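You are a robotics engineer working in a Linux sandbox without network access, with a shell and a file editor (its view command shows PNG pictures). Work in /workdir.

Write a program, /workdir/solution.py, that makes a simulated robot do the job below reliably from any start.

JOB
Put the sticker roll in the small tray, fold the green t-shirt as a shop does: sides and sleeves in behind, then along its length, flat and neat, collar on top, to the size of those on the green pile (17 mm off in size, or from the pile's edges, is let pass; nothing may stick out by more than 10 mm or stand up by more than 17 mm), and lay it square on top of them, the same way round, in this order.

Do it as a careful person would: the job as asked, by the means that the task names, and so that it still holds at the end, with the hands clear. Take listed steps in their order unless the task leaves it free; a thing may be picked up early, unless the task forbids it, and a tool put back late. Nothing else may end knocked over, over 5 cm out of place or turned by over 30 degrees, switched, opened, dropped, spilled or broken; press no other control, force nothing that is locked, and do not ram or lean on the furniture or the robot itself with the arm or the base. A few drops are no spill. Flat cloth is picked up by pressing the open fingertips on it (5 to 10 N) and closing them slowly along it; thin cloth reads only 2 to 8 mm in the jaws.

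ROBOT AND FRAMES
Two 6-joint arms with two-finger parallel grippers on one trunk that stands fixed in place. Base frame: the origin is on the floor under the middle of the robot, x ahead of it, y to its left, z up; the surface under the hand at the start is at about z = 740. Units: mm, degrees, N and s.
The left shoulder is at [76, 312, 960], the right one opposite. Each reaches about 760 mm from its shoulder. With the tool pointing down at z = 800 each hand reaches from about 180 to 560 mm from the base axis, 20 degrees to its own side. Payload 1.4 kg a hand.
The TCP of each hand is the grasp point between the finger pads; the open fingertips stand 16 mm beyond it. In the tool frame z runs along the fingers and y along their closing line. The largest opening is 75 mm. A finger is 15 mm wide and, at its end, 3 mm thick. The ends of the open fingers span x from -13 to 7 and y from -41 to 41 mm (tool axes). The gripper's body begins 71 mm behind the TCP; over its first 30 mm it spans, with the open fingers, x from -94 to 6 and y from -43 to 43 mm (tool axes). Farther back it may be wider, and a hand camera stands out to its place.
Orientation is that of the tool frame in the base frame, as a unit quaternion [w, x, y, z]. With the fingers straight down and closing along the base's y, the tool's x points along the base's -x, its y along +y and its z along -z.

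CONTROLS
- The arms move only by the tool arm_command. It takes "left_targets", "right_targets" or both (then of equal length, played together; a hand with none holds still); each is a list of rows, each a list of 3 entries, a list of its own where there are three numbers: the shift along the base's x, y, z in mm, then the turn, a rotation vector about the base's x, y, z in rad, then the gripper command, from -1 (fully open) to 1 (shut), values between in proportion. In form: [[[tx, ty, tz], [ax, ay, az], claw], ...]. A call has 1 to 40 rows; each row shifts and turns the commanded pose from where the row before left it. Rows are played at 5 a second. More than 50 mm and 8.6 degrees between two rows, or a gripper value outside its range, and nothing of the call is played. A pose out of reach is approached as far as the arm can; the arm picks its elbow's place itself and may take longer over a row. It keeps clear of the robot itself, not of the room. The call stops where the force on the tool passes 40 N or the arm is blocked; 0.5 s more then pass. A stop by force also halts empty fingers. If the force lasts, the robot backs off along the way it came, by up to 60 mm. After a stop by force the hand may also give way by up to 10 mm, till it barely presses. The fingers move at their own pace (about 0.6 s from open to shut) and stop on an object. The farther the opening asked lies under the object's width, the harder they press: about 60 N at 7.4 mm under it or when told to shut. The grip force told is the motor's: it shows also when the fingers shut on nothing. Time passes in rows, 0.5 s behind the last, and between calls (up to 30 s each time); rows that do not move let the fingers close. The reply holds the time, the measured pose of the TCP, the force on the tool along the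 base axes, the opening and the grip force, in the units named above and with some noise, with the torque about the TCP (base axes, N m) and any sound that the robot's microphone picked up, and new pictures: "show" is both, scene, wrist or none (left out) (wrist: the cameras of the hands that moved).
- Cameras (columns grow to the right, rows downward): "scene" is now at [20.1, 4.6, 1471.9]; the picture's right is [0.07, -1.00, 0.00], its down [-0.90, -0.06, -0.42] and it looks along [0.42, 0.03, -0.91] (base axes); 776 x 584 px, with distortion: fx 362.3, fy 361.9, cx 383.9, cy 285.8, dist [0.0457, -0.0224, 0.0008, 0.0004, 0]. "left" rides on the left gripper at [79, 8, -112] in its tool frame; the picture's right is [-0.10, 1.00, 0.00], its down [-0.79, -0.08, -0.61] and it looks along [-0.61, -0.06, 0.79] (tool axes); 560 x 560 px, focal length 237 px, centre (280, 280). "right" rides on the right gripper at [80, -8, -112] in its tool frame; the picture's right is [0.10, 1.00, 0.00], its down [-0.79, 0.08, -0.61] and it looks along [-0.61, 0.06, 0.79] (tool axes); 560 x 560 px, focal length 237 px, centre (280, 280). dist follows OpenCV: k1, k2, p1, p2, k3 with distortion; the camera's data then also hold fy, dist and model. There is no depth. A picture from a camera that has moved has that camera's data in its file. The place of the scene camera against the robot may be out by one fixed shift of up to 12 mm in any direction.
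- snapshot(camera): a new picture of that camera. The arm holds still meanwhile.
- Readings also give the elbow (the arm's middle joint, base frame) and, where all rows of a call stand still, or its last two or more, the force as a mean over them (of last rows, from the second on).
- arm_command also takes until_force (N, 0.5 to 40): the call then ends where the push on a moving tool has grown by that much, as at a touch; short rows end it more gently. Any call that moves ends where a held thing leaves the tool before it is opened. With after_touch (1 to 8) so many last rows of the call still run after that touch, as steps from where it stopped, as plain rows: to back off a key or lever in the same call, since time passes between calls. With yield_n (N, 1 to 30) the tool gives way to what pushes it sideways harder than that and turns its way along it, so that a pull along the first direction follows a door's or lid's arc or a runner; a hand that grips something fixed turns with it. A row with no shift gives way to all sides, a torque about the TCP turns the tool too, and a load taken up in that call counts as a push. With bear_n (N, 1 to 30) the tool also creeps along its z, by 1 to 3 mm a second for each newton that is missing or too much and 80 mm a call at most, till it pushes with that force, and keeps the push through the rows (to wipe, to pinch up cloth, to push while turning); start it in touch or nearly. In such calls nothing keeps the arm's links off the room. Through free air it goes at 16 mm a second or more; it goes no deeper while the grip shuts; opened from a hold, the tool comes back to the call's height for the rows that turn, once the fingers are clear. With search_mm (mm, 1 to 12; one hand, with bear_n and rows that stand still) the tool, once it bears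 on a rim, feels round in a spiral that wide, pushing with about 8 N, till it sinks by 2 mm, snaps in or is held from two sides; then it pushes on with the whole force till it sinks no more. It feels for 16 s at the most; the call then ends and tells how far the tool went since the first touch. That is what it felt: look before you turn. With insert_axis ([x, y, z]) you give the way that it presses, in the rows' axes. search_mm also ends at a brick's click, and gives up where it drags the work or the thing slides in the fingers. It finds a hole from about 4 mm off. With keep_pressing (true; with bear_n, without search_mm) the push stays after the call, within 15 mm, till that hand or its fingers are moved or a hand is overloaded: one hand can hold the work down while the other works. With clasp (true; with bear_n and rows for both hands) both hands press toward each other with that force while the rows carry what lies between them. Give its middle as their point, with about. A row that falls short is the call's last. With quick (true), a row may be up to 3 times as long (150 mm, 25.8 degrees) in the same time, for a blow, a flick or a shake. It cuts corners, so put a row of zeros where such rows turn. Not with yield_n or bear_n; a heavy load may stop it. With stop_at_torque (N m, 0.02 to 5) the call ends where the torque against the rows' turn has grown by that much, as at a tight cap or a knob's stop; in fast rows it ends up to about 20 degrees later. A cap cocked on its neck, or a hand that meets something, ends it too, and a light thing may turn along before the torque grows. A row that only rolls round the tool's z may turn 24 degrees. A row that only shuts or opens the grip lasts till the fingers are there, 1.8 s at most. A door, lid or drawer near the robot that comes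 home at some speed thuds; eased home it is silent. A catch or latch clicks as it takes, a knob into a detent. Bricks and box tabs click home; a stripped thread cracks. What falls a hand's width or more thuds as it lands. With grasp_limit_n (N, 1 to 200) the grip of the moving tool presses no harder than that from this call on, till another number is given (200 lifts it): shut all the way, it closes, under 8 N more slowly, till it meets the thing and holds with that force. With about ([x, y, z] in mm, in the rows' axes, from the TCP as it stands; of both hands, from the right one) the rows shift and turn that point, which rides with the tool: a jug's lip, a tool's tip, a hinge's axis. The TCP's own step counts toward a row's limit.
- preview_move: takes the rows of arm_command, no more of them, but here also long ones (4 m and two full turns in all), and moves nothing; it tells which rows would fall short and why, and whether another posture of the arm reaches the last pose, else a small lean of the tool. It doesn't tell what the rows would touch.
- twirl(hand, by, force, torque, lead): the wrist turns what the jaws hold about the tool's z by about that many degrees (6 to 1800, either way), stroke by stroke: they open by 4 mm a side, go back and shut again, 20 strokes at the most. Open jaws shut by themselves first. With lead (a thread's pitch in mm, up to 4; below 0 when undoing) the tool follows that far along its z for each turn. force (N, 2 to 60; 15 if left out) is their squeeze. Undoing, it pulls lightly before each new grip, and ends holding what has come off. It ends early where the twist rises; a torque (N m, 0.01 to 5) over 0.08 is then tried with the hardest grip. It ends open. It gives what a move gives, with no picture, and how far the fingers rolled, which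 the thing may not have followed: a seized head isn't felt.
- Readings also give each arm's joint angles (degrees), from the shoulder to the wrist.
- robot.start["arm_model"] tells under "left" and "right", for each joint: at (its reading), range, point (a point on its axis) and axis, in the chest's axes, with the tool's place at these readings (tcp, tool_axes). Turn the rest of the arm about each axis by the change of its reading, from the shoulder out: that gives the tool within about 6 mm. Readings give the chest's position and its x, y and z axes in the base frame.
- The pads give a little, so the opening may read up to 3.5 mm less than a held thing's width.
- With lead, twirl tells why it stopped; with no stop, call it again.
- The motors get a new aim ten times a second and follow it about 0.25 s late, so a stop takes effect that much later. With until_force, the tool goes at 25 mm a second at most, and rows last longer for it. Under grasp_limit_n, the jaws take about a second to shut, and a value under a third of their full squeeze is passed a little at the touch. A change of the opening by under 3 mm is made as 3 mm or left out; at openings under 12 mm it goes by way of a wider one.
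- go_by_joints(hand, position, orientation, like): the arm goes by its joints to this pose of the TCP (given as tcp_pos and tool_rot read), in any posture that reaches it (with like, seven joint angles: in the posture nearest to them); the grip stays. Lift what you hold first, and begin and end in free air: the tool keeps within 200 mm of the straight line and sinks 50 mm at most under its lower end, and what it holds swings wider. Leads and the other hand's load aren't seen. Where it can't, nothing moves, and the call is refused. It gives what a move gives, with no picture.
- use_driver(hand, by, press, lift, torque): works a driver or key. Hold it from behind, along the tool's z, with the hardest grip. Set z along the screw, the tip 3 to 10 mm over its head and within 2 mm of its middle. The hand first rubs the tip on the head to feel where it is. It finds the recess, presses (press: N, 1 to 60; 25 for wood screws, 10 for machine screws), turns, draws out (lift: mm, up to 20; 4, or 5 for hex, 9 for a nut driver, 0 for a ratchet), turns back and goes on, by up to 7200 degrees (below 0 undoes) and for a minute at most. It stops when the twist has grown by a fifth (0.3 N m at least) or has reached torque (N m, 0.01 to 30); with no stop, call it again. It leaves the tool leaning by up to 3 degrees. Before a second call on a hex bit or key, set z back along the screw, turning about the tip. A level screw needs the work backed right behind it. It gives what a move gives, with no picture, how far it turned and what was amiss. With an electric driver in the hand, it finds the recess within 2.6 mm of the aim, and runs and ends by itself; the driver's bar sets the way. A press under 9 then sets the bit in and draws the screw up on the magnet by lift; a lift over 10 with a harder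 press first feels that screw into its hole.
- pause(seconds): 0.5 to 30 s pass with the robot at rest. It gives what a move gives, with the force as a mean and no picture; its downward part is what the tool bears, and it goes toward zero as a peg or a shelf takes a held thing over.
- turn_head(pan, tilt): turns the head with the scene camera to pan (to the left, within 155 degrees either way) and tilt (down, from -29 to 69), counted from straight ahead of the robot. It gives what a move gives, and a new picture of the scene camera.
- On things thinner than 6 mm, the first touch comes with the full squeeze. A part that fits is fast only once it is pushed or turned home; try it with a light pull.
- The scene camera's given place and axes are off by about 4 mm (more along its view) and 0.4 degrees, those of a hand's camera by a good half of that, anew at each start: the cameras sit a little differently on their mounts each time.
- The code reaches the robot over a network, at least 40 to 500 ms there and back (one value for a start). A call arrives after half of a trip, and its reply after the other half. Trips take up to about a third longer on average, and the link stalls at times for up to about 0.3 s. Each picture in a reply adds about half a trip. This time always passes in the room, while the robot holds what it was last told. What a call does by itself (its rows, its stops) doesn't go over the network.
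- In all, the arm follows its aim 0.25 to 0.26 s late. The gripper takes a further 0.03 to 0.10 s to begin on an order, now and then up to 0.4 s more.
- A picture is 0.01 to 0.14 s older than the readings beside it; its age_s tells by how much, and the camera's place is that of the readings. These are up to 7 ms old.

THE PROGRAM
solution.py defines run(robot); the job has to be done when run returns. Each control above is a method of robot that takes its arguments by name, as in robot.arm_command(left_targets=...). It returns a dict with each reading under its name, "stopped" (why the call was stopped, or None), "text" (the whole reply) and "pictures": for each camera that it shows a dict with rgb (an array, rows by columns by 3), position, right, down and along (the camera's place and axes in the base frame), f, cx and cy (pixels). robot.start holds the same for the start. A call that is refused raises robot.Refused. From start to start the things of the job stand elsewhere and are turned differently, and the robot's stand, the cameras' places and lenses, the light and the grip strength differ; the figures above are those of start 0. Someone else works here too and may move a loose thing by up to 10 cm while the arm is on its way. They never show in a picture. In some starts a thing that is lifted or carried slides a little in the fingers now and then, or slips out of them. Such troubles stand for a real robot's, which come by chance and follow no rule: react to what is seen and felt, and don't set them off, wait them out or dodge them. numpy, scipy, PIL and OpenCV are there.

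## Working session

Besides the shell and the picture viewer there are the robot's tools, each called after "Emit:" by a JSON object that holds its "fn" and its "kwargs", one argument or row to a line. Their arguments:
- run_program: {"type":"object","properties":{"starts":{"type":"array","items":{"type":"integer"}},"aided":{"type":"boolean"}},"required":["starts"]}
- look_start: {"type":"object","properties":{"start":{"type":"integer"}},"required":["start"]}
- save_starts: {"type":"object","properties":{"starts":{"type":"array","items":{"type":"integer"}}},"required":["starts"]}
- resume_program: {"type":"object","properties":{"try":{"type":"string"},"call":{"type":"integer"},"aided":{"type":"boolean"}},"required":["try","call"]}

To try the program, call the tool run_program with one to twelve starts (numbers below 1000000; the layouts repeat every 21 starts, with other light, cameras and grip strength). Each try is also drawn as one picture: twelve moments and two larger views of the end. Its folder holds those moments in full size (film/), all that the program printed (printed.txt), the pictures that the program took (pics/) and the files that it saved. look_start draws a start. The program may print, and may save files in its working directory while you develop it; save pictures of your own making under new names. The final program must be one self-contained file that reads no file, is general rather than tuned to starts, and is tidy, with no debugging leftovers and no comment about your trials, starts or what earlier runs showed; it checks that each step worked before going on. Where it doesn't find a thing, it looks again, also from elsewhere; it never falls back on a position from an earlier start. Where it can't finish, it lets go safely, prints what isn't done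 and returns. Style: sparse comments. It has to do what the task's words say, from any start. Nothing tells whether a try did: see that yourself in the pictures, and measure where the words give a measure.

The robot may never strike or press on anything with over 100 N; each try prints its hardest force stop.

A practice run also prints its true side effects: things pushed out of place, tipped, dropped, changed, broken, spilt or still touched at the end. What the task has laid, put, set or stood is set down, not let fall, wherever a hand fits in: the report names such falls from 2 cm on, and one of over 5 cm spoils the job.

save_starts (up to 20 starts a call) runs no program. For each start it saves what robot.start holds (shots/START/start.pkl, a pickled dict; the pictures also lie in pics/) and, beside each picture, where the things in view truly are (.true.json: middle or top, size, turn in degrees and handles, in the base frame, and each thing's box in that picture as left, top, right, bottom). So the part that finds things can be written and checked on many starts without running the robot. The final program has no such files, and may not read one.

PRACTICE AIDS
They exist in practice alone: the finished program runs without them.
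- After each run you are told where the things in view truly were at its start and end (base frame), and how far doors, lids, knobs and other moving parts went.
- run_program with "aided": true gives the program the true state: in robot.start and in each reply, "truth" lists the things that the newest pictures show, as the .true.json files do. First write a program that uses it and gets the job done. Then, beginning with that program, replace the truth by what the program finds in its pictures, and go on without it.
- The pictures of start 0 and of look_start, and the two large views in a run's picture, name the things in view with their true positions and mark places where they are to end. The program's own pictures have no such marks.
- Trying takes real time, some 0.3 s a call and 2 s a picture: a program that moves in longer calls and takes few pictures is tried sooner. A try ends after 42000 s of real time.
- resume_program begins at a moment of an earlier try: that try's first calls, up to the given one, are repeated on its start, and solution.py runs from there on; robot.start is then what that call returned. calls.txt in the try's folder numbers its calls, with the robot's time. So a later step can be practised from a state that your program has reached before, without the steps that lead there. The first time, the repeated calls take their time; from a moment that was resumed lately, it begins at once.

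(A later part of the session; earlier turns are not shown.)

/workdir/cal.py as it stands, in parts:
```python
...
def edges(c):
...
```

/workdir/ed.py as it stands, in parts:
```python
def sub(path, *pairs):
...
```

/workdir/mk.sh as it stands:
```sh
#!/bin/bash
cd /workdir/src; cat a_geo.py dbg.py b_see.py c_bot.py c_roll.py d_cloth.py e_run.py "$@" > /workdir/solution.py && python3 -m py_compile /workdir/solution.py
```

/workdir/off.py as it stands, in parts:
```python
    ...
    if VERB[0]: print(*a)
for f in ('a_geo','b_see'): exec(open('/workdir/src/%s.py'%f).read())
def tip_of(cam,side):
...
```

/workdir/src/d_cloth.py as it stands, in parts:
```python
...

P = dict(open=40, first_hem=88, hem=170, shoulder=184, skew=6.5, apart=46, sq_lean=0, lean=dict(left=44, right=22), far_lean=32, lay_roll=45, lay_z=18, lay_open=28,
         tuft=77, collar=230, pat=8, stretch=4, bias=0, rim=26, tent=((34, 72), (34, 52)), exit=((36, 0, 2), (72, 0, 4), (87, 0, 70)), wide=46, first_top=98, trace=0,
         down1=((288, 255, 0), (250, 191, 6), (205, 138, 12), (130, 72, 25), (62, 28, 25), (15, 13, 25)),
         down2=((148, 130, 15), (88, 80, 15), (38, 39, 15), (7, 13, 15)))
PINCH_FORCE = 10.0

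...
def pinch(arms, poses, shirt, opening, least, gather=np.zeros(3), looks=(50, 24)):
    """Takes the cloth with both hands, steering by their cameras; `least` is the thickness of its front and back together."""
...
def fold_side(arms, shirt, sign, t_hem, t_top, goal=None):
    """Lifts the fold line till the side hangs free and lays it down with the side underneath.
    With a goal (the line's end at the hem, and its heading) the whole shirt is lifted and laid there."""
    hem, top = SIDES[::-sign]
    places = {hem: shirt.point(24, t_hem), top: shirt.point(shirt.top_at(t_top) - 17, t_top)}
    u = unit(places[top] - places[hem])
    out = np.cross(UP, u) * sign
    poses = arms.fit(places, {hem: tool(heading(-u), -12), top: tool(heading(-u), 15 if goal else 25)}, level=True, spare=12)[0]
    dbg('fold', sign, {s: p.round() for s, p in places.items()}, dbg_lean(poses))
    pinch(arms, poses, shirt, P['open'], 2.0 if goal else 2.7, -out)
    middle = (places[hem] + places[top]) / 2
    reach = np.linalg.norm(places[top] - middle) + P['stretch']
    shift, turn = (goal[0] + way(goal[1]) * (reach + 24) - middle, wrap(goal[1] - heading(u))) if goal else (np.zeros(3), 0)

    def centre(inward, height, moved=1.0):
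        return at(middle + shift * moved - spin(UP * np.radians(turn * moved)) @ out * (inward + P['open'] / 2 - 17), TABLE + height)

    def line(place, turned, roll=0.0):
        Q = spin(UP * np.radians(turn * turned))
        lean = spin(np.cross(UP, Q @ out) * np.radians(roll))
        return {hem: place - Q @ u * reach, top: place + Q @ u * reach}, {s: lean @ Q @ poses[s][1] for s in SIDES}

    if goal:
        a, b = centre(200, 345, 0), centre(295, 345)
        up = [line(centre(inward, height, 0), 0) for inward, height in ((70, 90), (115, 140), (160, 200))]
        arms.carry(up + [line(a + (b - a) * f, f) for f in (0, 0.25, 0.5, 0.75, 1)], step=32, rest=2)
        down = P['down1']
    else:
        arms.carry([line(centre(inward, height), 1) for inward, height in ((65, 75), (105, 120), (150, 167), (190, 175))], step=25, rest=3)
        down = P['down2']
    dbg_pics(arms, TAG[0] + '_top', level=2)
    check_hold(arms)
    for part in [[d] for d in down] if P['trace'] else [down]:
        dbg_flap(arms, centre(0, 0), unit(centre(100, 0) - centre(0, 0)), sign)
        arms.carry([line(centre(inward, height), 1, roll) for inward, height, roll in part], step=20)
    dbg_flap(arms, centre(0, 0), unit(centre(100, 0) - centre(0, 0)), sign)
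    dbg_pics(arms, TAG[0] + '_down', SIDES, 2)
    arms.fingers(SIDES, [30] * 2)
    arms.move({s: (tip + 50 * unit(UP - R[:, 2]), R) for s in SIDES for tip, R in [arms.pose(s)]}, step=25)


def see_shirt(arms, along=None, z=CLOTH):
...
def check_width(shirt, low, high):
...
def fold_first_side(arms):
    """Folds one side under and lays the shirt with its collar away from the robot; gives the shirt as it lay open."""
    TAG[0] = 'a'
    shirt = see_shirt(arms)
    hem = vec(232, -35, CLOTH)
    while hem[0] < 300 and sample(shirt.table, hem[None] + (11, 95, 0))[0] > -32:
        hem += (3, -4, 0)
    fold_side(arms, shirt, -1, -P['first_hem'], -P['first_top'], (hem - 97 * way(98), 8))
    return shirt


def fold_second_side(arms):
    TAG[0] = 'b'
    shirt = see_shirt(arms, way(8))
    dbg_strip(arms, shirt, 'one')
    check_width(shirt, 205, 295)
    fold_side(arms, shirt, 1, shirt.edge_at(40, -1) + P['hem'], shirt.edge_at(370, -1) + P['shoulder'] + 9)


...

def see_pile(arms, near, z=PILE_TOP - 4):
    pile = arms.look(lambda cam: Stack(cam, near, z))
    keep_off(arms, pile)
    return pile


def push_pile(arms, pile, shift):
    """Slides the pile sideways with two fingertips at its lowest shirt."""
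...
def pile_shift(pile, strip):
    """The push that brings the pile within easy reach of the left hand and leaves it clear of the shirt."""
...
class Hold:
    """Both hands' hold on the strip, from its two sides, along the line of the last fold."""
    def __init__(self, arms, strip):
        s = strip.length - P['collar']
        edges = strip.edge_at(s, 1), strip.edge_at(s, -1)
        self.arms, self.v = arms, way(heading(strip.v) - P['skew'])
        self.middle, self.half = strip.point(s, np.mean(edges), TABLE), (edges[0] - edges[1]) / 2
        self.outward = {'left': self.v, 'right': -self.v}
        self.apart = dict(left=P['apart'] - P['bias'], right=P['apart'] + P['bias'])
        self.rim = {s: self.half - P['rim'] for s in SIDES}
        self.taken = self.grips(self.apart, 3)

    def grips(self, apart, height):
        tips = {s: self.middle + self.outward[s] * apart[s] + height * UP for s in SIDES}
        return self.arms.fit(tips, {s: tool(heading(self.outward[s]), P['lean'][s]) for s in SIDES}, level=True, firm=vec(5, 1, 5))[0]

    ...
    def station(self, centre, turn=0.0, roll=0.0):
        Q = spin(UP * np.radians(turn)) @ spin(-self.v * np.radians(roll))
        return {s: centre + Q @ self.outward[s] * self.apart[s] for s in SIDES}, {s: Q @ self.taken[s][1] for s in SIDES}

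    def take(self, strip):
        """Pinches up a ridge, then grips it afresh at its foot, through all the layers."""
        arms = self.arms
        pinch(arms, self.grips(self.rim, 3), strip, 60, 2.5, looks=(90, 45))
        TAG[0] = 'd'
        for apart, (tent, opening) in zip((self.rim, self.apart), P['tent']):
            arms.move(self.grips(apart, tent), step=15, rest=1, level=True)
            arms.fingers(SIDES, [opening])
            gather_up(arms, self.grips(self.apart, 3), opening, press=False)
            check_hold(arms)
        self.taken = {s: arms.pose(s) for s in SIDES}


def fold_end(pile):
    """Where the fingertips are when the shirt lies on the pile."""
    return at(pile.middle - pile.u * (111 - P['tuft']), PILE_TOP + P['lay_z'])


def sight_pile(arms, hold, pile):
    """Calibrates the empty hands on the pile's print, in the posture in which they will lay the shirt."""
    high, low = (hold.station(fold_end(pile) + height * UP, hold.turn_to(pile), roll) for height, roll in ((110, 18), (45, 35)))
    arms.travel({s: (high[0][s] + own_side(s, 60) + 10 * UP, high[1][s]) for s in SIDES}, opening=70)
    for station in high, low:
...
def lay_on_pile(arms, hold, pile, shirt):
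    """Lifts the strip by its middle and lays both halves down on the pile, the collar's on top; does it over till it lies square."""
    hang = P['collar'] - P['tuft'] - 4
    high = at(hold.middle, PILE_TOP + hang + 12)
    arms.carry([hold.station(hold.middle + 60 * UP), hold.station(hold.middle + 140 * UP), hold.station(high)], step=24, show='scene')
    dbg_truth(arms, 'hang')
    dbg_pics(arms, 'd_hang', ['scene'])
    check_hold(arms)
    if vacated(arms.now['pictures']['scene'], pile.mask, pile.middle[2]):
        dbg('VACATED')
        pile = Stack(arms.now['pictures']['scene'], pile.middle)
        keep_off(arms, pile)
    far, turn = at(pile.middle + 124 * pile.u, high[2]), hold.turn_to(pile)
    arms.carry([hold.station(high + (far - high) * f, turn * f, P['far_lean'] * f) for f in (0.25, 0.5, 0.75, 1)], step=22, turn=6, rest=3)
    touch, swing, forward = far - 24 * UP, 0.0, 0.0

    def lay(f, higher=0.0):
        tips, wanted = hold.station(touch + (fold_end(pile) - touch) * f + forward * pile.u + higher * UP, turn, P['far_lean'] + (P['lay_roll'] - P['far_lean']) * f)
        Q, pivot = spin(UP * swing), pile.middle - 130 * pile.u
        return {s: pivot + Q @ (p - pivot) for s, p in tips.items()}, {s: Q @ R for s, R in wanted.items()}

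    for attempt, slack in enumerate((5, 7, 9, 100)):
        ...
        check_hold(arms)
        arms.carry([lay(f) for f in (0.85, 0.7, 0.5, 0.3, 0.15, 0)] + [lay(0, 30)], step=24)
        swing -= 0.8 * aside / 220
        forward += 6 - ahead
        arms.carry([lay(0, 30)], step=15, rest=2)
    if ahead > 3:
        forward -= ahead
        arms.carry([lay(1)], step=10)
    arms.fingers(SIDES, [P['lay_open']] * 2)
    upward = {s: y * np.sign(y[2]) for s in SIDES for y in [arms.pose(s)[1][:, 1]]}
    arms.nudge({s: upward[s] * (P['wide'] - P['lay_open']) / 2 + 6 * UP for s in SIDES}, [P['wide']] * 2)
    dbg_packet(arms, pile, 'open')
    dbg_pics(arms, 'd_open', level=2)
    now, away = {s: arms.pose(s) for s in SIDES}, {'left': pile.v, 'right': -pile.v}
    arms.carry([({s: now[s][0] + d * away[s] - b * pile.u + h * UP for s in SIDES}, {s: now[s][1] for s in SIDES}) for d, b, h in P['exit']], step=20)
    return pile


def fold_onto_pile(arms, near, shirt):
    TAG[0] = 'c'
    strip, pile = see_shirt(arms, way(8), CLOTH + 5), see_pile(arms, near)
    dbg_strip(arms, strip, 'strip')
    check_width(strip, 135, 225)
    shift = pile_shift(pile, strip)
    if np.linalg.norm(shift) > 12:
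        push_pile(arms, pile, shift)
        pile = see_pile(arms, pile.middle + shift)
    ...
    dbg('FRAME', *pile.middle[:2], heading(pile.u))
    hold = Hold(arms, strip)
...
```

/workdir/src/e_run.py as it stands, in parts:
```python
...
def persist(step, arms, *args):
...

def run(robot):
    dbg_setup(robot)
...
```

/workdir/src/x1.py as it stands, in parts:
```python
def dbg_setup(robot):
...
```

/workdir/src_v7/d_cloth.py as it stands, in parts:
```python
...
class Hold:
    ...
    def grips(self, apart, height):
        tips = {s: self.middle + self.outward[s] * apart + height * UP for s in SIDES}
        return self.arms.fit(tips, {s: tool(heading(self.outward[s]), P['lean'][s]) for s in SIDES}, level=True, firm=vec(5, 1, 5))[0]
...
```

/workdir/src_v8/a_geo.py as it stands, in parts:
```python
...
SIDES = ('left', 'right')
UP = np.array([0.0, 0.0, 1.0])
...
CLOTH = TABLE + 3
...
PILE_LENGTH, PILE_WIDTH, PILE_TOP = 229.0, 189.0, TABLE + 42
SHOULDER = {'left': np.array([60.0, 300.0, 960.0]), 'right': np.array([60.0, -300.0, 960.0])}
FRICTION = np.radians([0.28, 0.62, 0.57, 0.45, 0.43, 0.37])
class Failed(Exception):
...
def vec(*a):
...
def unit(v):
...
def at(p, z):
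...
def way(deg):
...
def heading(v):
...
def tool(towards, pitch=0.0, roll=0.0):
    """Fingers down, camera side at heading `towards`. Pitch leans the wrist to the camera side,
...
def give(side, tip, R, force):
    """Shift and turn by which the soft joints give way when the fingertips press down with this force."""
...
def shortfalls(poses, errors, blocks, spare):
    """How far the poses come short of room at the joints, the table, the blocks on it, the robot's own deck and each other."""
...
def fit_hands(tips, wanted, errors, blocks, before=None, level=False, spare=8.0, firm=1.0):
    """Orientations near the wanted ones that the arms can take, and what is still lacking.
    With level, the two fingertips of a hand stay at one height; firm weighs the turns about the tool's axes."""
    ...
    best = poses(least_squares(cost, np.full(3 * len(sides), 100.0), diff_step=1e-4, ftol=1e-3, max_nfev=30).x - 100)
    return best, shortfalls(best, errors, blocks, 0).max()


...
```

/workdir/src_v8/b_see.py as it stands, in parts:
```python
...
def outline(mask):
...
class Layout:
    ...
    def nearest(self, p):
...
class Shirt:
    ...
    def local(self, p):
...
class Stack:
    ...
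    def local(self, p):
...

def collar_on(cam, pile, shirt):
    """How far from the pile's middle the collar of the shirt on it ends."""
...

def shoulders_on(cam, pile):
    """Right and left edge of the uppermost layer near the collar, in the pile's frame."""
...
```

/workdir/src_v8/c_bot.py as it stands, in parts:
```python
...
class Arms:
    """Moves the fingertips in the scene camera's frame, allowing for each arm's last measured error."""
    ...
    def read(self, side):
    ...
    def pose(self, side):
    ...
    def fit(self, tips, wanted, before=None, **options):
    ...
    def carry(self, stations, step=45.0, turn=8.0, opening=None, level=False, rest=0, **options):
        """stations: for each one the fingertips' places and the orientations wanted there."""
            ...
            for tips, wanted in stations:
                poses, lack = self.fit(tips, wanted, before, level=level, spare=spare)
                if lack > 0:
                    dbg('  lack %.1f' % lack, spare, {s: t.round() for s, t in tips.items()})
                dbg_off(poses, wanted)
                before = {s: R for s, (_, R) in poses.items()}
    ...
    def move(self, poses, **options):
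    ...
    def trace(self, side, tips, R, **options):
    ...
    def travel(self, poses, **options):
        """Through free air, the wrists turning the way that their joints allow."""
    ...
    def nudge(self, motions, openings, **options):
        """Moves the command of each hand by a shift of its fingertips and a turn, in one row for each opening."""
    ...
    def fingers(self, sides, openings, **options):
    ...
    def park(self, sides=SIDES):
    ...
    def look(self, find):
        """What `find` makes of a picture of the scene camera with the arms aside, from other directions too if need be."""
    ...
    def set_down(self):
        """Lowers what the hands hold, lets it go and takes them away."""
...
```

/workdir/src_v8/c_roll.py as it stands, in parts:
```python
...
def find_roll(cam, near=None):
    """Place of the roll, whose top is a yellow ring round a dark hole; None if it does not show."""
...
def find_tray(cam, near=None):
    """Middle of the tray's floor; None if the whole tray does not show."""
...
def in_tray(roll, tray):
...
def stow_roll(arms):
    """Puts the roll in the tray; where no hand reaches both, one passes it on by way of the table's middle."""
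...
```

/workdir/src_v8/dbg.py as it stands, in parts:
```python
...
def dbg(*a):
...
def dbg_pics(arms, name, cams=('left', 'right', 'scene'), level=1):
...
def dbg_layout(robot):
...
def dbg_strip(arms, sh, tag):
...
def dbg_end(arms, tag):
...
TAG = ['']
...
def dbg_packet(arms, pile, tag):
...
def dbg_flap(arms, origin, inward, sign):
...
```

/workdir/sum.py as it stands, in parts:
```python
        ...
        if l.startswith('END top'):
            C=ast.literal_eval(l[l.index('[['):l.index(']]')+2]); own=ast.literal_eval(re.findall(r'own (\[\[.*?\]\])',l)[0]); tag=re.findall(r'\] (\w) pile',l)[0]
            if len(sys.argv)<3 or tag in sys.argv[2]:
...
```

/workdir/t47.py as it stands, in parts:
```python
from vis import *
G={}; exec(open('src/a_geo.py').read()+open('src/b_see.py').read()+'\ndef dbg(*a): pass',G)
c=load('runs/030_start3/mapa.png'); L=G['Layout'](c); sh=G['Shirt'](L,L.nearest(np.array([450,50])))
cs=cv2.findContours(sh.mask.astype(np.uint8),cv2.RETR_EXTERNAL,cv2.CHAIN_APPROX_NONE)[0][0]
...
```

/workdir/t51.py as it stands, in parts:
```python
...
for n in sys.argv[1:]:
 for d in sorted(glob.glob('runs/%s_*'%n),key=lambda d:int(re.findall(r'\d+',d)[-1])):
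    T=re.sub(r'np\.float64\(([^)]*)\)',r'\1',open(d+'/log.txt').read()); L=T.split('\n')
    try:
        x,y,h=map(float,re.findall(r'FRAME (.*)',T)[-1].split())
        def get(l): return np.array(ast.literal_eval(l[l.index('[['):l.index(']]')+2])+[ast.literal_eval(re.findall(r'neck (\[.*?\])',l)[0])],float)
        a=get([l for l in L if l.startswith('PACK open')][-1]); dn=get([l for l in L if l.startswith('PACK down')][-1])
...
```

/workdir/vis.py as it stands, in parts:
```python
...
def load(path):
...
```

View /workdir/pics/m1.png

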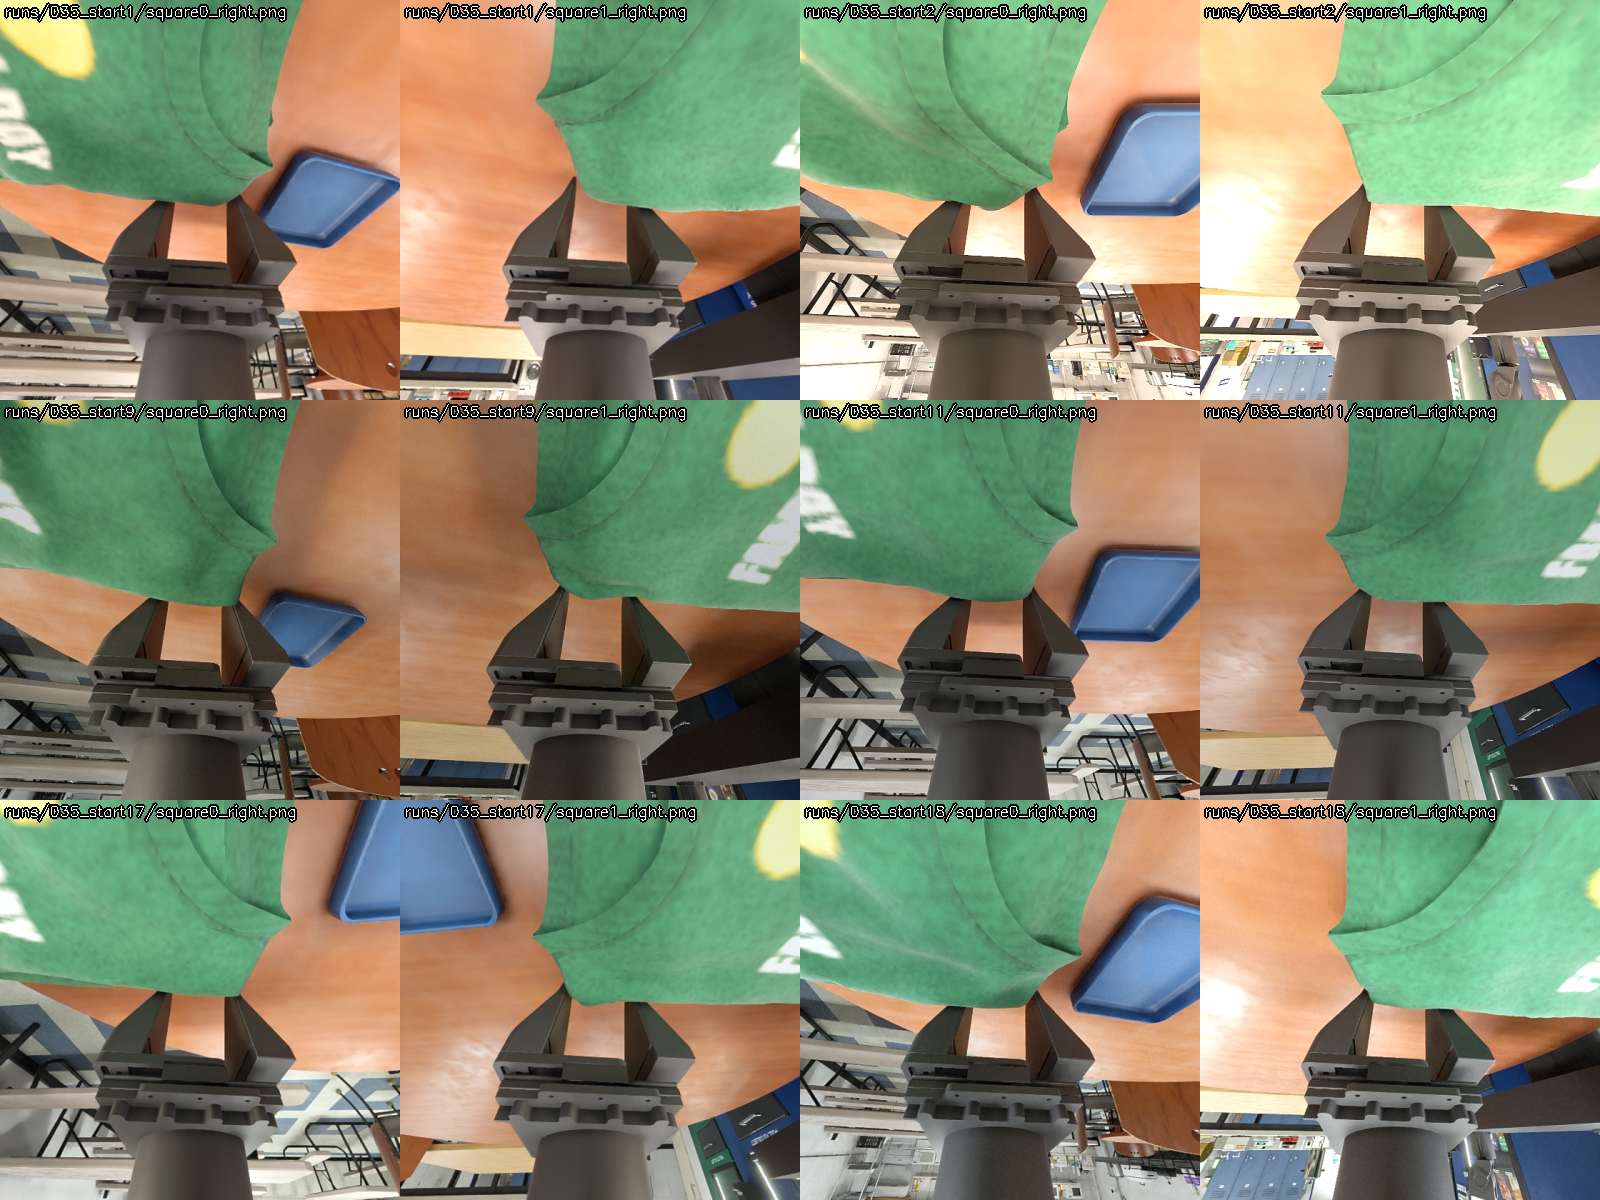

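```bash
cd /workdir; ls runs/035_start1/pics | head; ls runs/035_start1/pics | wc -l; ls runs/035_start1/pics | tail -5; ls runs/035_start1/film; grep -L "TRUTH\|END top" runs/0[23]*/log.txt | head; grep -h "^BACK" runs/030*/log.txt runs/033*/log.txt | tr '\n' ';'; tail -3 runs/035_start1/calls.txt; cat runs/035_start1/pics/$(ls runs/035_start1/pics | grep json | tail -1)
```

```text
000_left.json
000_left.png
000_right.json
000_right.png
000_scene.json
000_scene.png
005_scene.json
005_scene.png
006_scene.json
006_scene.png
96
198_right.png
199_scene.json
199_scene.png
204_scene.json
204_scene.png
00_0s.png
01_11s.png
02_42s.png
03_50s.png
04_73s.png
05_78s.png
06_95s.png
07_107s.png
08_143s.png
09_171s.png
10_216s.png
11_237s.png
runs/020_start0/log.txt
runs/020_start1/log.txt
runs/020_start2/log.txt
runs/023_start0/log.txt
runs/023_start1/log.txt
runs/023_start11/log.txt
runs/023_start14/log.txt
runs/023_start15/log.txt
runs/023_start16/log.txt
runs/023_start18/log.txt
BACK 8 -36 3 186 227;BACK 7 0 -2 186 223;BACK -1 -65 7 190 219;BACK -1 -8 5 189 220;BACK 7 -58 -2 169 215;BACK 7 -3 -2 169 212;BACK -1 -16 15 186 223;BACK -3 -15 -16 184 225;BACK 14 -46 5 177 224;BACK 13 2 -1 177 226;BACK 0 -92 8 167 220;BACK 1 -8 7 165 222;BACK -1 -6 1 170 231;BACK -3 -10 10 190 227;BACK 8 -96 8 169 225;BACK 6 -5 8 168 225;BACK -8 -6 24 176 229;BACK 2 -49 -2 176 220;BACK 5 -4 -7 176 218;BACK -15 -101 10 188 207;BACK -11 -5 9 187 207;BACK 21 -74 1 205 228;BACK 8 -15 -1 200 229;BACK 10 -71 3 184 218;BACK 7 -10 2 184 219;BACK -17 6 22 164 204;BACK -2 -21 -15 182 220;BACK 11 -47 1 180 225;BACK 12 9 -7 181 226;BACK -4 0 9 186 224;BACK 0 -13 8 189 217;BACK -7 -99 11 176 227;BACK -7 -5 12 176 227;BACK -3 -2 22 184 220;BACK 8 -59 -2 195 215;BACK 4 -19 -4 191 217;BACK -37 -132 19 197 221;BACK -29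 5 22 205 230;181 232.5 s preview_move
182 236.4 s arm_command
183 236.5 s snapshot
{"position": [27.1, -0.2, 1477.9], "right": [-0.0024, -1.0, 0.0], "down": [-0.8672, 0.0021, -0.498], "along": [0.498, -0.0012, -0.8672], "f": 345.9, "cx": 383.9, "cy": 285.8, "fy": 345.5, "dist": [0.0457, -0.0224, 0.0008, 0.0004, 0], "model": "radial", "age_s": 0.019}
```

View /workdir/runs/035_start10/film.png

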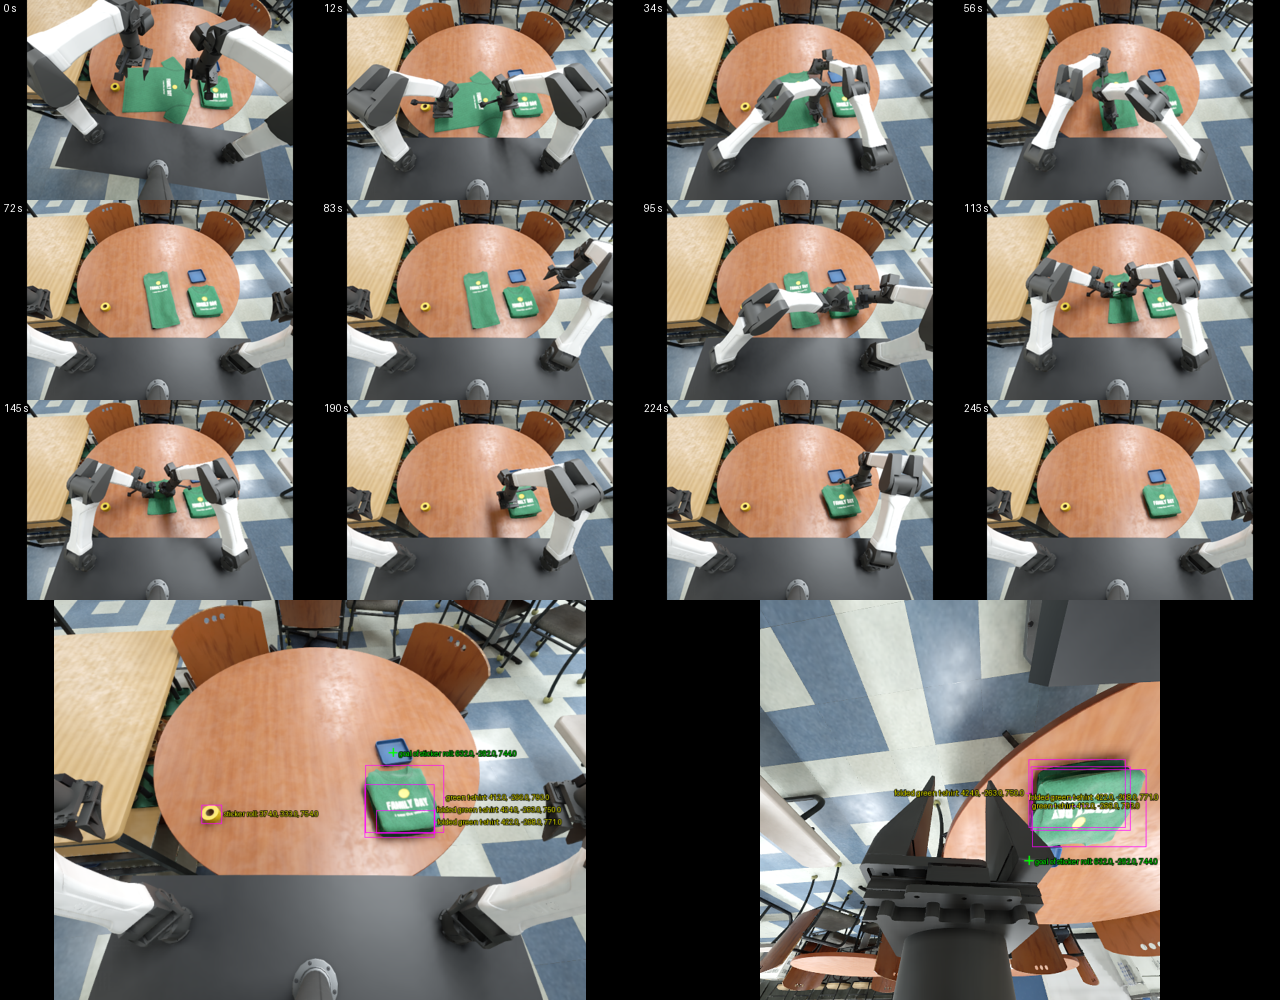

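```bash
cd /workdir; cat > t52.py <<'E'
import sys,glob,re,os,ast
from vis import load
import numpy as np
G={}; exec(open('src/a_geo.py').read()+open('src/b_see.py').read()+'\ndef dbg(*a): pass',G)
E=[]
for n in sys.argv[1:]:
 for d in sorted(glob.glob('runs/%s_*'%n),key=lambda d:int(re.findall(r'\d+',d)[-1])):
    T=open(d+'/log.txt').read(); x,y,h=map(float,re.findall(r'FRAME (.*)',T)[-1].split())
    pile=G['Stack'](load(d+'/mapc.png'),np.array([x,y,0]))
    lay=G['Layout'](load(d+'/mapa.png')); shirt=G['Shirt'](lay,lay.nearest(np.array([450,50])))
    for l in [l for l in T.split('\n') if l.startswith('END top')][1:]:
        tag=re.findall(r'\] (\w) pile',l)[0]
        if tag=='h': continue
        C=np.array(ast.literal_eval(l[l.index('[['):l.index(']]')+2])); neck=ast.literal_eval(re.findall(r'neck (\[.*?\])',l)[0])
        cam=load(d+'/end_%s.png'%tag)
        r,le=G['shoulders_on'](cam,pile); c=G['collar_on'](cam,pile,shirt)
        st=G['Stack'](cam,pile.middle,797); s,t=pile.local(G['outline'](st.mask))
        e=[r-C[2,1],le-C[3,1],c-neck[0]-14,t.min()-C[:,1].min(),t.max()-C[:,1].max(),s.min()-C[:,0].min(),s.max()-neck[0]-14]; E.append(e)
        print(d[5:],tag,C[2:,1],np.round(e).astype(int))
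print(np.mean(E,0).round(1),np.std(E,0).round(1))
E
python3 t52.py 034 035
```

```text
034_start0 f [-78 108] [-20   3  -4 -11  -2  -9  -7]Traceback (most recent call last):
  File "/workdir/t52.py", line 16, in <module>
    r,le=G['shoulders_on'](cam,pile); c=G['collar_on'](cam,pile,shirt)
         ~~~~~~~~~~~~~~~~~^^^^^^^^^^
  File "<string>", line 580, in shoulders_on
Failed: the shirt does not show on the pile
```

```bash
cd /workdir; sed -i "s/    T=open(d+'\/log.txt').read(); x,y,h/    if d.endswith('034_start2'): continue\n    T=open(d+'\/log.txt').read(); x,y,h/" t52.py; python3 t52.py 034 035
```

```text
034_start0 f [-78 108] [-20   3  -4 -11  -2  -9  -7]
034_start5 f [-92 106] [-4  6  2 -4  1 -8 -8]
034_start8 f [-102   97] [ 19  13 -18  19  11 -21 -25]
034_start9 f [-105  110] [  7  10  -5   7   5  -7 -11]
034_start10 f [-105  110] [ 11   7  -9  10   4 -11 -15]
034_start11 f [-103  105] [  0   8  -3   0   4  -9 -11]
034_start12 f [-88  94] [ -3  10 -16  -3   6 -21 -25]
034_start14 f [-90  99] [ -3   1   0  -5   0 -10  -2]
034_start15 f [-97  96] [  0   8  -9   0   5 -18 -15]
034_start16 f [-103  100] [ 6  3 -6  5  4 -6 -3]
034_start19 f [-93  88] [  3  13 -12   3   7 -17 -14]
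035_start1 f [-114  111] [  8   2  -2   8  -2  -7 -11]
035_start1 s [-106   98] [  4  10  -1   4   5  -7 -11]
035_start2 f [-103   88] [ -4   8  -3  -4   7 -11  -3]
035_start2 s [-100   90] [ -6   0  -4  -6   5 -14  -4]
035_start3 f [-99  94] [ 1  0 -4  1 -2 -9 -3]
035_start3 s [-98  93] [ 2  2 -4  2 -1 -8 -4]
035_start4 f [-102   97] [-6  9 -2 -6  4 -7 -2]
035_start4 s [-94  93] [-10  13  -3 -10   8  -6  -3]
035_start6 f [-95 103] [ 1  7 -2  1  2 -9 -7]
035_start6 s [-94  99] [  2  11  -3   2   7 -11 -11]
035_start7 f [-89 105] [ 1  0 -4  1 -3 -9 -9]
035_start7 s [-91  96] [  2   3  -7   1   0 -12 -10]
035_start9 f [-102  106] [  0   6  -4  -1   1  -5 -10]
035_start9 s [-99  96] [  3  19  -5   3  15  -4 -12]
035_start10 f [-91 101] [ 0  4 -3 -2  1 -6 -9]
035_start10 s [-90  88] [ -2  10  -6  -2   7  -8 -11]
035_start11 f [-102  104] [-1  2  0 -1  0 -6 -9]
035_start11 s [-100  101] [-7 -1 -1 -6 -5 -8 -6]
035_start13 f [-77  93] [-13  10  -4 -12   5 -12  -6]
035_start13 s [-77  94] [-14   4  -6 -12   4 -14  -7]
035_start17 f [-88 110] [-11   0  -3  -5  -4 -10  -6]
035_start17 s [-88 109] [ -7   2  -3  -2  -2 -11  -6]
035_start18 f [-99 101] [  0   6  -3   0   2 -16  -6]
035_start18 s [-99  95] [ -1   3  -5  -1   1 -17  -7]
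[ -1.2   6.1  -4.7  -0.7   2.9 -10.5  -8.9] [7.2 4.7 4.1 6.2 4.3 4.3 5.2]
```

```bash
cd /workdir; cat > /tmp/e.py <<'E'
import sys,re; sys.path.insert(0,'/workdir')
from ed import sub
s=open('/workdir/src/d_cloth.py').read()
i=s.index('def fold_onto_pile(')
s=s[:i]+'''def see_strip(arms):
    strip = see_shirt(arms, way(8), CLOTH + 5)
    check_width(strip, 135, 225)
    return strip


def fetch_pile(arms, near):
    """Slides the pile to where both hands reach it; gives its new place and how far it went."""
    TAG[0] = 'p'
    strip, pile = see_strip(arms), see_pile(arms, near)
    shift = pile_shift(pile, strip)
    if np.linalg.norm(shift) <= 12:
        return pile.middle, np.zeros(3)
    push_pile(arms, pile, shift)
    place = see_pile(arms, pile.middle + shift).middle
    dbg('PUSH', shift.round(), (place - pile.middle).round())
    if np.linalg.norm(place - pile.middle - shift) > 60:
        raise Failed('the pile did not slide as it should')
    return place, place - pile.middle


def fold_onto_pile(arms, near, shirt):
    TAG[0] = 'c'
    strip, pile = see_strip(arms), see_pile(arms, near)
    dbg_strip(arms, strip, 'strip')
    dbg('FRAME', *pile.middle[:2], heading(pile.u))
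    hold = Hold(arms, strip)
    sight_pile(arms, hold, pile)
    hold.take(strip)
    return lay_on_pile(arms, hold, pile, shirt)


def pat_down(arms, pile, rows=(70, -70), places=(-65, -35, 45)):
    R = tool(heading(-pile.v))
    spots = [at(pile.middle + s * pile.u + t * pile.v, PILE_TOP) for t in rows for s in places]
    arms.park()
    arms.travel({'right': (spots[0] + 110 * UP, R)}, opening=60)
    for spot in spots:
        arms.trace('right', [spot + 45 * UP, spot + 6 * UP], R, step=25, level=True)
        bent = give('right', *arms.pose('right'), P['pat'])
        arms.nudge({'right': -bent}, [60] * 3)
        arms.nudge({'right': bent + np.r_[42 * UP, 0, 0, 0]}, [60] * 3)
    arms.trace('right', [spots[-1] + 110 * UP], R)


def square_up(arms, pile, firmer):
    """Pushes the shirt's shoulders flush with the sides of the pile."""
    for sign, depth in ((-1, 9 + firmer), (1, 3 + firmer)):
        R = tool(heading(-sign * pile.v), 8)

        def beside(s, gap, z=PILE_TOP - 12):
            return at(pile.middle + s * pile.u + sign * (PILE_WIDTH / 2 + 7 + gap) * pile.v, z)

        arms.travel({'right': (beside(26, 38, PILE_TOP + 100), R)}, opening=24)
        arms.trace('right', [beside(26, 38, PILE_TOP + 25), beside(26, 38)], R, step=25, level=True)
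        arms.trace('right', [beside(26, -depth), beside(26, 24), beside(70, 24), beside(70, -depth)], R, step=10, level=True)
        dbg_pics(arms, 'square%d' % (sign > 0), ['right'])
        arms.trace('right', [beside(70, 30), beside(70, 30, PILE_TOP + 100)], R, step=25)


def neaten(arms, pile):
    """Flattens and squares the shirt; gives the most by which its size or an edge then differs from the pile's."""
    dbg_end(arms, 'e')
    pat_down(arms, pile)
    dbg_end(arms, 'f')
    for firmer in (0, 5):
        square_up(arms, pile, firmer)
        dbg_end(arms, 's')
        s, t = pile.local(outline(see_pile(arms, pile.middle, PILE_TOP + 12).mask) + (5 * pile.u)[:2])
        beyond = vec(-s.min(), s.max(), -t.min(), t.max()) - vec(PILE_LENGTH, PILE_LENGTH, PILE_WIDTH, PILE_WIDTH) / 2
        dbg('SQUARE', beyond.round())
        if beyond[2:].sum() < 14:
            break
    return np.abs(np.r_[beyond, beyond[::2] + beyond[1::2]]).max()


def push_back(arms, near, home):
    """Slides the pile, with the shirt on it, back to where it stood."""
    for attempt in range(4):
        pile = see_pile(arms, near, PILE_TOP + 12)
        s, t = pile.local(home)
        dbg('BACK', round(s), round(t), round(heading(pile.u)), round(pile.width), round(pile.length))
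        if abs(t) < 14 or attempt == 3:
            break
        shift = t * pile.v + np.clip(s, -abs(t) / 2, abs(t) / 2) * pile.u
        push_pile(arms, pile, shift)
        near = pile.middle + shift
        TAG[0] = 'g'
    if np.hypot(s, t) > 45:
        raise Failed('the pile is not back in its place')
'''
open('/workdir/src/d_cloth.py','w').write(s)
sub('d_cloth.py',"first_hem=88, hem=170, shoulder=184, skew=6.5, apart=46, sq_lean=0","first_hem=90, hem=173, shoulder=188, skew=6.5, apart=46","first_top=98","first_top=101")
s=open('/workdir/src/e_run.py').read()
s=s[:s.index('def run(')]+'''def check_roll(arms, tray):
    def find(cam):
        seen = find_tray(cam, tray)
        if not in_tray(find_roll(cam, tray), tray if seen is None else seen):
            raise Failed('the roll does not show in the tray')

    arms.look(find)


def run(robot):
    dbg_setup(robot)
    arms = Arms(robot)
    to_do = ['putting the roll in the tray', 'folding the sides in', 'folding the shirt onto the pile', 'smoothing it',
             'leaving the pile in its place', 'the last check']
    try:
        scene = stow_roll(arms)
        to_do.pop(0)
        shirt = persist(fold_first_side, arms)
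        persist(fold_second_side, arms)
        to_do.pop(0)
        near, pushed = persist(fetch_pile, arms, scene.pile.middle)
        pile = persist(fold_onto_pile, arms, near, shirt)
        to_do.pop(0)
        off = neaten(arms, pile)
        to_do.pop(0)
        dbg_more(arms, pile)
        persist(push_back, arms, pile.middle, pile.middle - pushed)
        dbg_end(arms, 'h')
        to_do.pop(0)
        check_roll(arms, scene.tray)
        print('Done.' if off <= TOLERANCE else f'Not done in full: the shirt lies on the pile, but seems {off:.0f} mm off its size or edges.')
    except (Failed, robot.Refused) as e:
        print(f'Stopped: {e}. Not done: {", ".join(to_do)}.')
        arms.set_down()
'''
open('/workdir/src/e_run.py','w').write(s)
sub('a_geo.py',"SHOULDER = {","TOLERANCE = 17.0\nSHOULDER = {")
open('/workdir/src/dbg.py','a').write("\n\ndef dbg_more(arms, pile):\n    pass\n")
E
python3 /tmp/e.py; cat > t53.py <<'E'
import sys,glob,re,os
from vis import load
import numpy as np
G={}; exec(open('src/a_geo.py').read()+open('src/b_see.py').read()+open('src/c_roll.py').read()+'\ndef dbg(*a): pass',G)
for d in sorted(glob.glob('runs/030_*')):
    sc=G['Scene'](load(d+'/map.png')); f=d+('/end_h.png' if os.path.exists(d+'/end_h.png') else '/end_f.png')
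    cam=load(f); r=G['find_roll'](cam,sc.tray); t=G['find_tray'](cam,sc.tray)
    print(f,None if r is None else (r-sc.roll).round(),None if t is None else (t-sc.tray).round(),(sc.roll-sc.tray).round())
E
python3 t53.py
```

```text
runs/030_start10/end_h.png [-0. -0.  0.] [0. 0. 0.] [  2. -14.  -4.]
runs/030_start13/end_h.png [ 0. -0.  0.] [ 0. -0.  0.] [-1.  6. -4.]
runs/030_start15/end_h.png [-0.  0.  0.] [-0. -0.  0.] [18. -1. -4.]
runs/030_start16/end_f.png [0. 0. 0.] [0. 0. 0.] [-2.  2. -4.]
runs/030_start17/end_f.png [-0.  0.  0.] [ 0. -0.  0.] [ 5. -6. -4.]
runs/030_start18/end_h.png [0. 0. 0.] [0. 0. 0.] [ 1. -4. -4.]
runs/030_start2/end_h.png [ 0. -0.  0.] [ 0. -0.  0.] [22. 13. -4.]
runs/030_start3/end_f.png [-0. -0.  0.] [-0.  0.  0.] [-8. -8. -4.]
runs/030_start4/end_f.png [0. 0. 0.] [ 0. -0.  0.] [ 0.  9. -4.]
runs/030_start6/end_h.png [-0. -0.  0.] [0. 0. 0.] [ 6.  3. -4.]
runs/030_start7/end_f.png [-0. -0.  0.] [ 0. -0.  0.] [ 1. 12. -4.]
runs/030_start8/end_h.png [-0. -0.  0.] [ 0. -0.  0.] [-7.  4. -4.]
```

```bash
cd /workdir; cat > /tmp/e.py <<'E'
import sys,re; sys.path.insert(0,'/workdir')
from ed import sub
p='/workdir/src/d_cloth.py'
s=open(p).read()
i,j=s.index('P = dict('),s.index('PINCH_FORCE = ')
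s=s[:i]+'''# Where the sides are pinched, at the hem and at the shoulder: the first from the shirt's middle, the second from the first fold.
FIRST_FOLD, SECOND_FOLD = (90, 101), (173, 197)
# The hands' way down with each side: inward of the fold line, height, roll.
FIRST_DOWN = (288, 255, 0), (250, 191, 6), (205, 138, 12), (130, 72, 25), (62, 28, 25), (15, 13, 25)
SECOND_DOWN = (148, 130, 15), (88, 80, 15), (38, 39, 15), (7, 13, 15)
'''+s[j:]
open(p,'w').write(s)
sub('d_cloth.py',
"PINCH_FORCE = 10.0","PINCH_FORCE, PINCH_OPENING = 10.0, 40",
"shirt, P['open'], 2.0","shirt, PINCH_OPENING, 2.0",
"P['open'] / 2","PINCH_OPENING / 2",
"P['stretch']","4",
"        down = P['down1']\n","",
"        down = P['down2']\n","",
"""    for part in [[d] for d in down] if P['trace'] else [down]:
        dbg_flap(arms, centre(0, 0), unit(centre(100, 0) - centre(0, 0)), sign)
        arms.carry([line(centre(inward, height), 1, roll) for inward, height, roll in part], step=20)
""","""    arms.carry([line(centre(inward, height), 1, roll) for inward, height, roll in (FIRST_DOWN if goal else SECOND_DOWN)], step=20)
""",
"-P['first_hem'], -P['first_top']","-FIRST_FOLD[0], -FIRST_FOLD[1]",
"P['hem']","SECOND_FOLD[0]","P['shoulder'] + 9","SECOND_FOLD[1]",
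"def see_pile(",'''# The last fold: its distance from the collar's end, the length of cloth within the jaws, half the hands' distance, their line's skew.
LAST_FOLD, TUFT, APART, SKEW = 230, 77, 46, 6.5


def see_pile(''',
"strip.length - P['collar']","strip.length - LAST_FOLD","P['skew']","SKEW",
"""        self.apart = dict(left=P['apart'] - P['bias'], right=P['apart'] + P['bias'])
        self.rim = {s: self.half - P['rim'] for s in SIDES}
        self.taken = self.grips(self.apart, 3)
""","""        self.taken = self.grips(APART, 3)
""",
"self.outward[s] * apart[s] + height","self.outward[s] * apart + height",
"""        return self.arms.fit(tips, {s: tool(heading(self.outward[s]), P['lean'][s]) for s in SIDES}, level=True, firm=vec(5, 1, 5))[0]""",
"""        wanted = {s: tool(heading(self.outward[s]), lean) for s, lean in zip(SIDES, (44, 22))}
        return self.arms.fit(tips, wanted, level=True, firm=vec(5, 1, 5))[0]""",
"self.outward[s] * self.apart[s]","self.outward[s] * APART",
"""        arms = self.arms
        pinch(arms, self.grips(self.rim, 3)""","""        arms, rim = self.arms, self.half - 26
        pinch(arms, self.grips(rim, 3)""",
"""for apart, (tent, opening) in zip((self.rim, self.apart), P['tent']):
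            arms.move(self.grips(apart, tent)""","""for apart, opening in ((rim, 72), (APART, 52)):
            arms.move(self.grips(apart, 34)""",
"self.grips(self.apart, 3), opening","self.grips(APART, 3), opening",
"grips it afresh at its foot, through all the layers","twice grips it afresh at its foot, to catch all the layers and the sleeves",
"(111 - P['tuft']), PILE_TOP + P['lay_z']","(111 - TUFT), PILE_TOP + 18",
"P['collar'] - P['tuft'] - 4","LAST_FOLD - TUFT - 4",
"turn * f, P['far_lean'] * f","turn * f, 32 * f",
"P['far_lean'] + (P['lay_roll'] - P['far_lean']) * f","32 + 13 * f",
"P['pat']","8",
"abs(t) < 14 or","abs(t) < 18 or")
s=open(p).read()
i,j=s.index("    arms.fingers(SIDES, [P['lay_open']]"),s.index("    return pile\n\n\ndef see_strip")
s=s[:i]+"    hold.release(pile)\n"+s[j:]
s=s.replace('''        self.taken = {s: arms.pose(s) for s in SIDES}
''','''        self.taken = {s: arms.pose(s) for s in SIDES}

    def release(self, pile):
        """Opens with the lower fingers kept off the pile, and draws them out sideways."""
        arms, away = self.arms, {'left': pile.v, 'right': -pile.v}
        arms.fingers(SIDES, [28] * 2)
        arms.nudge({s: 9 * y * np.sign(y[2]) + 6 * UP for s in SIDES for y in [arms.pose(s)[1][:, 1]]}, [46] * 2)
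        dbg_packet(arms, pile, 'open')
        now = {s: arms.pose(s) for s in SIDES}
        arms.carry([({s: now[s][0] + out * away[s] + up * UP for s in SIDES}, {s: now[s][1] for s in SIDES})
                    for out, up in ((36, 2), (72, 4), (87, 70))], step=20)
''')
open(p,'w').write(s)
assert "P['" not in s
sub('c_bot.py',"""                poses, lack = self.fit(tips, wanted, before, level=level, spare=spare)
                if lack > 0:
                    dbg('  lack %.1f' % lack, spare, {s: t.round() for s, t in tips.items()})
""","""                poses = self.fit(tips, wanted, before, level=level, spare=spare)
""")
sub('a_geo.py',"""    return best, shortfalls(best, errors, blocks, 0).max()
""","""    dbg_lack(shortfalls(best, errors, blocks, 0).max(), spare, tips)
    return best
""","that the arms can take, and what is still lacking.","that the arms can take.")
sub('d_cloth.py',"level=True, spare=12)[0]","level=True, spare=12)","firm=vec(5, 1, 5))[0]","firm=vec(5, 1, 5))")
open('/workdir/src/dbg.py','a').write("""

def dbg_lack(lack, spare, tips):
    if lack > 0:
        dbg('  lack %.1f' % lack, spare, {s: t.round() for s, t in tips.items()})
""")
E
python3 /tmp/e.py; cat > final.py <<'E'
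import re,py_compile,sys
out=sys.argv[1] if len(sys.argv)>1 else '/workdir/solution.py'
s=''.join(open('/workdir/src/%s.py'%n).read() for n in ('a_geo','b_see','c_bot','c_roll','d_cloth','e_run'))
s=''.join(l for l in s.splitlines(True) if not re.match(r'\s*(dbg|TAG\[)',l))
s=re.sub(r'    best = (poses\(least.*)\n    return best\n',r'    return \1\n',s)
assert 'dbg' not in s and 'TAG' not in s
open(out,'w').write(s); py_compile.compile(out,doraise=True); print(len(s.splitlines()),'lines, longest',max(map(len,s.splitlines())))
E
python3 final.py /tmp/final.py
cat > src/x1.py <<'E'


def dbg_setup(robot):
    dbg('PARAM', dbg_layout(robot), {})


def dbg_more(arms, pile):
    pat_down(arms, pile, (25, -25), (-65, 45))
    dbg_end(arms, 'm')
E
./mk.sh x1.py; python3 fake.py 1 | grep -v "^    \|^ t" | cut -c1-200
```

```text
1325 lines, longest 180
Stopped: the roll does not show in the tray. Not done: the last check.
PARAM 1 {}
  emblem 89
  roll score 0.48
  tray [112. 118.] 13057 1.0
SCENE [339.4527897  272.24463519 740.        ] [ 631. -369.  744.] [ 422.66843836 -364.07184095  778.        ]
  emblem 83
fold -1 {'left': array([324., 199., 743.]), 'right': array([ 338., -185.,  743.])} [('l', 92, -12, 0), ('r', 95, 13, 0)]
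CLOSED [[-7.0, -0.0, -14.0], [-13.0, -5.0, -15.0]]
PINCH a [(['left'], 4), (['right'], 4)]
  emblem 83
STRIP one at [451, 27] 8 [[-126, 126], [-126, 126], [-126, 126], [-126, 126], [-126, 126]] spot [193, -126] len 448 
fold 1 {'right': array([245.,  46., 743.]), 'left': array([625., 124., 743.])} [('r', -168, -12, 0), ('l', -169, 29, 0)]
   !! row lack (np.float64(2.4), 20, 2)
   !! row lack (np.float64(2.4), 20, 7)
CLOSED [[-2.0, -7.0, -24.0], [-30.0, 11.0, -55.0]]
   !! row lack (np.float64(2.7), 0, 3)
PINCH b [(['right'], 4), (['left'], 4)]
  emblem 83
  emblem 89
  emblem 89
PUSH [-18.  88.   0.] [-18.  88.   0.]
  emblem 83
  emblem 89
STRIP strip at [455, -4] 8 [[-87, 87], [-87, 87], [-87, 87], [-87, 87], [-87, 87]] spot [193, -94] len 448 
FRAME 404.35503579238605 -275.9547637923308 6.803202165191603
   !! row lack (np.float64(8.2), 31, 2)
   !! row lack (np.float64(8.2), 31, 7)
CLOSED [[-21.0, 15.0, -35.0], [-18.0, -9.0, -31.0]]
   !! row lack (np.float64(2.7), 31, 0)
PINCH c [(['left'], 4), (['right'], 4)]
   !! row lack (np.float64(2.1), 31, 2)
   !! row lack (np.float64(2.1), 31, 7)
CLOSED [[-4.0, 2.0, -9.0], [-4.0, -2.0, -9.0]]
PINCH d [(['left'], 4), (['right'], 4)]
   !! row lack (np.float64(2.1), 31, 2)
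   !! row lack (np.float64(2.1), 31, 7)
CLOSED [[-4.0, 2.0, -9.0], [-4.0, -2.0, -9.0]]
PINCH d [(['left'], 4), (['right'], 4)]
LAY 8 -7 W190
END no truth
END no truth
END no truth
  emblem 89
SQUARE [-13.   2.  84. -94.]
END no truth
  emblem 89
BACK 8 -90 7 171 216
  emblem 89
BACK 0 0 7 171 216
END no truth
  tray [112. 118.] 13057 1.0
  roll score 0.01
LOOK failed the roll does not show in the tray
  tray [112. 118.] 13057 1.0
  roll score 0.01
LOOK failed the roll does not show in the tray
  tray [112. 118.] 13057 1.0
  roll score 0.01
LOOK failed the roll does not show in the tray
  tray [112. 118.] 13057 1.0
  roll score 0.01
LOOK failed the roll does not show in the tray
  tray [112. 118.] 13057 1.0
  roll score 0.01
LOOK failed the roll does not show in the tray
  tray [112. 118.] 13057 1.0
  roll score 0.01
LOOK failed the roll does not show in the tray
```

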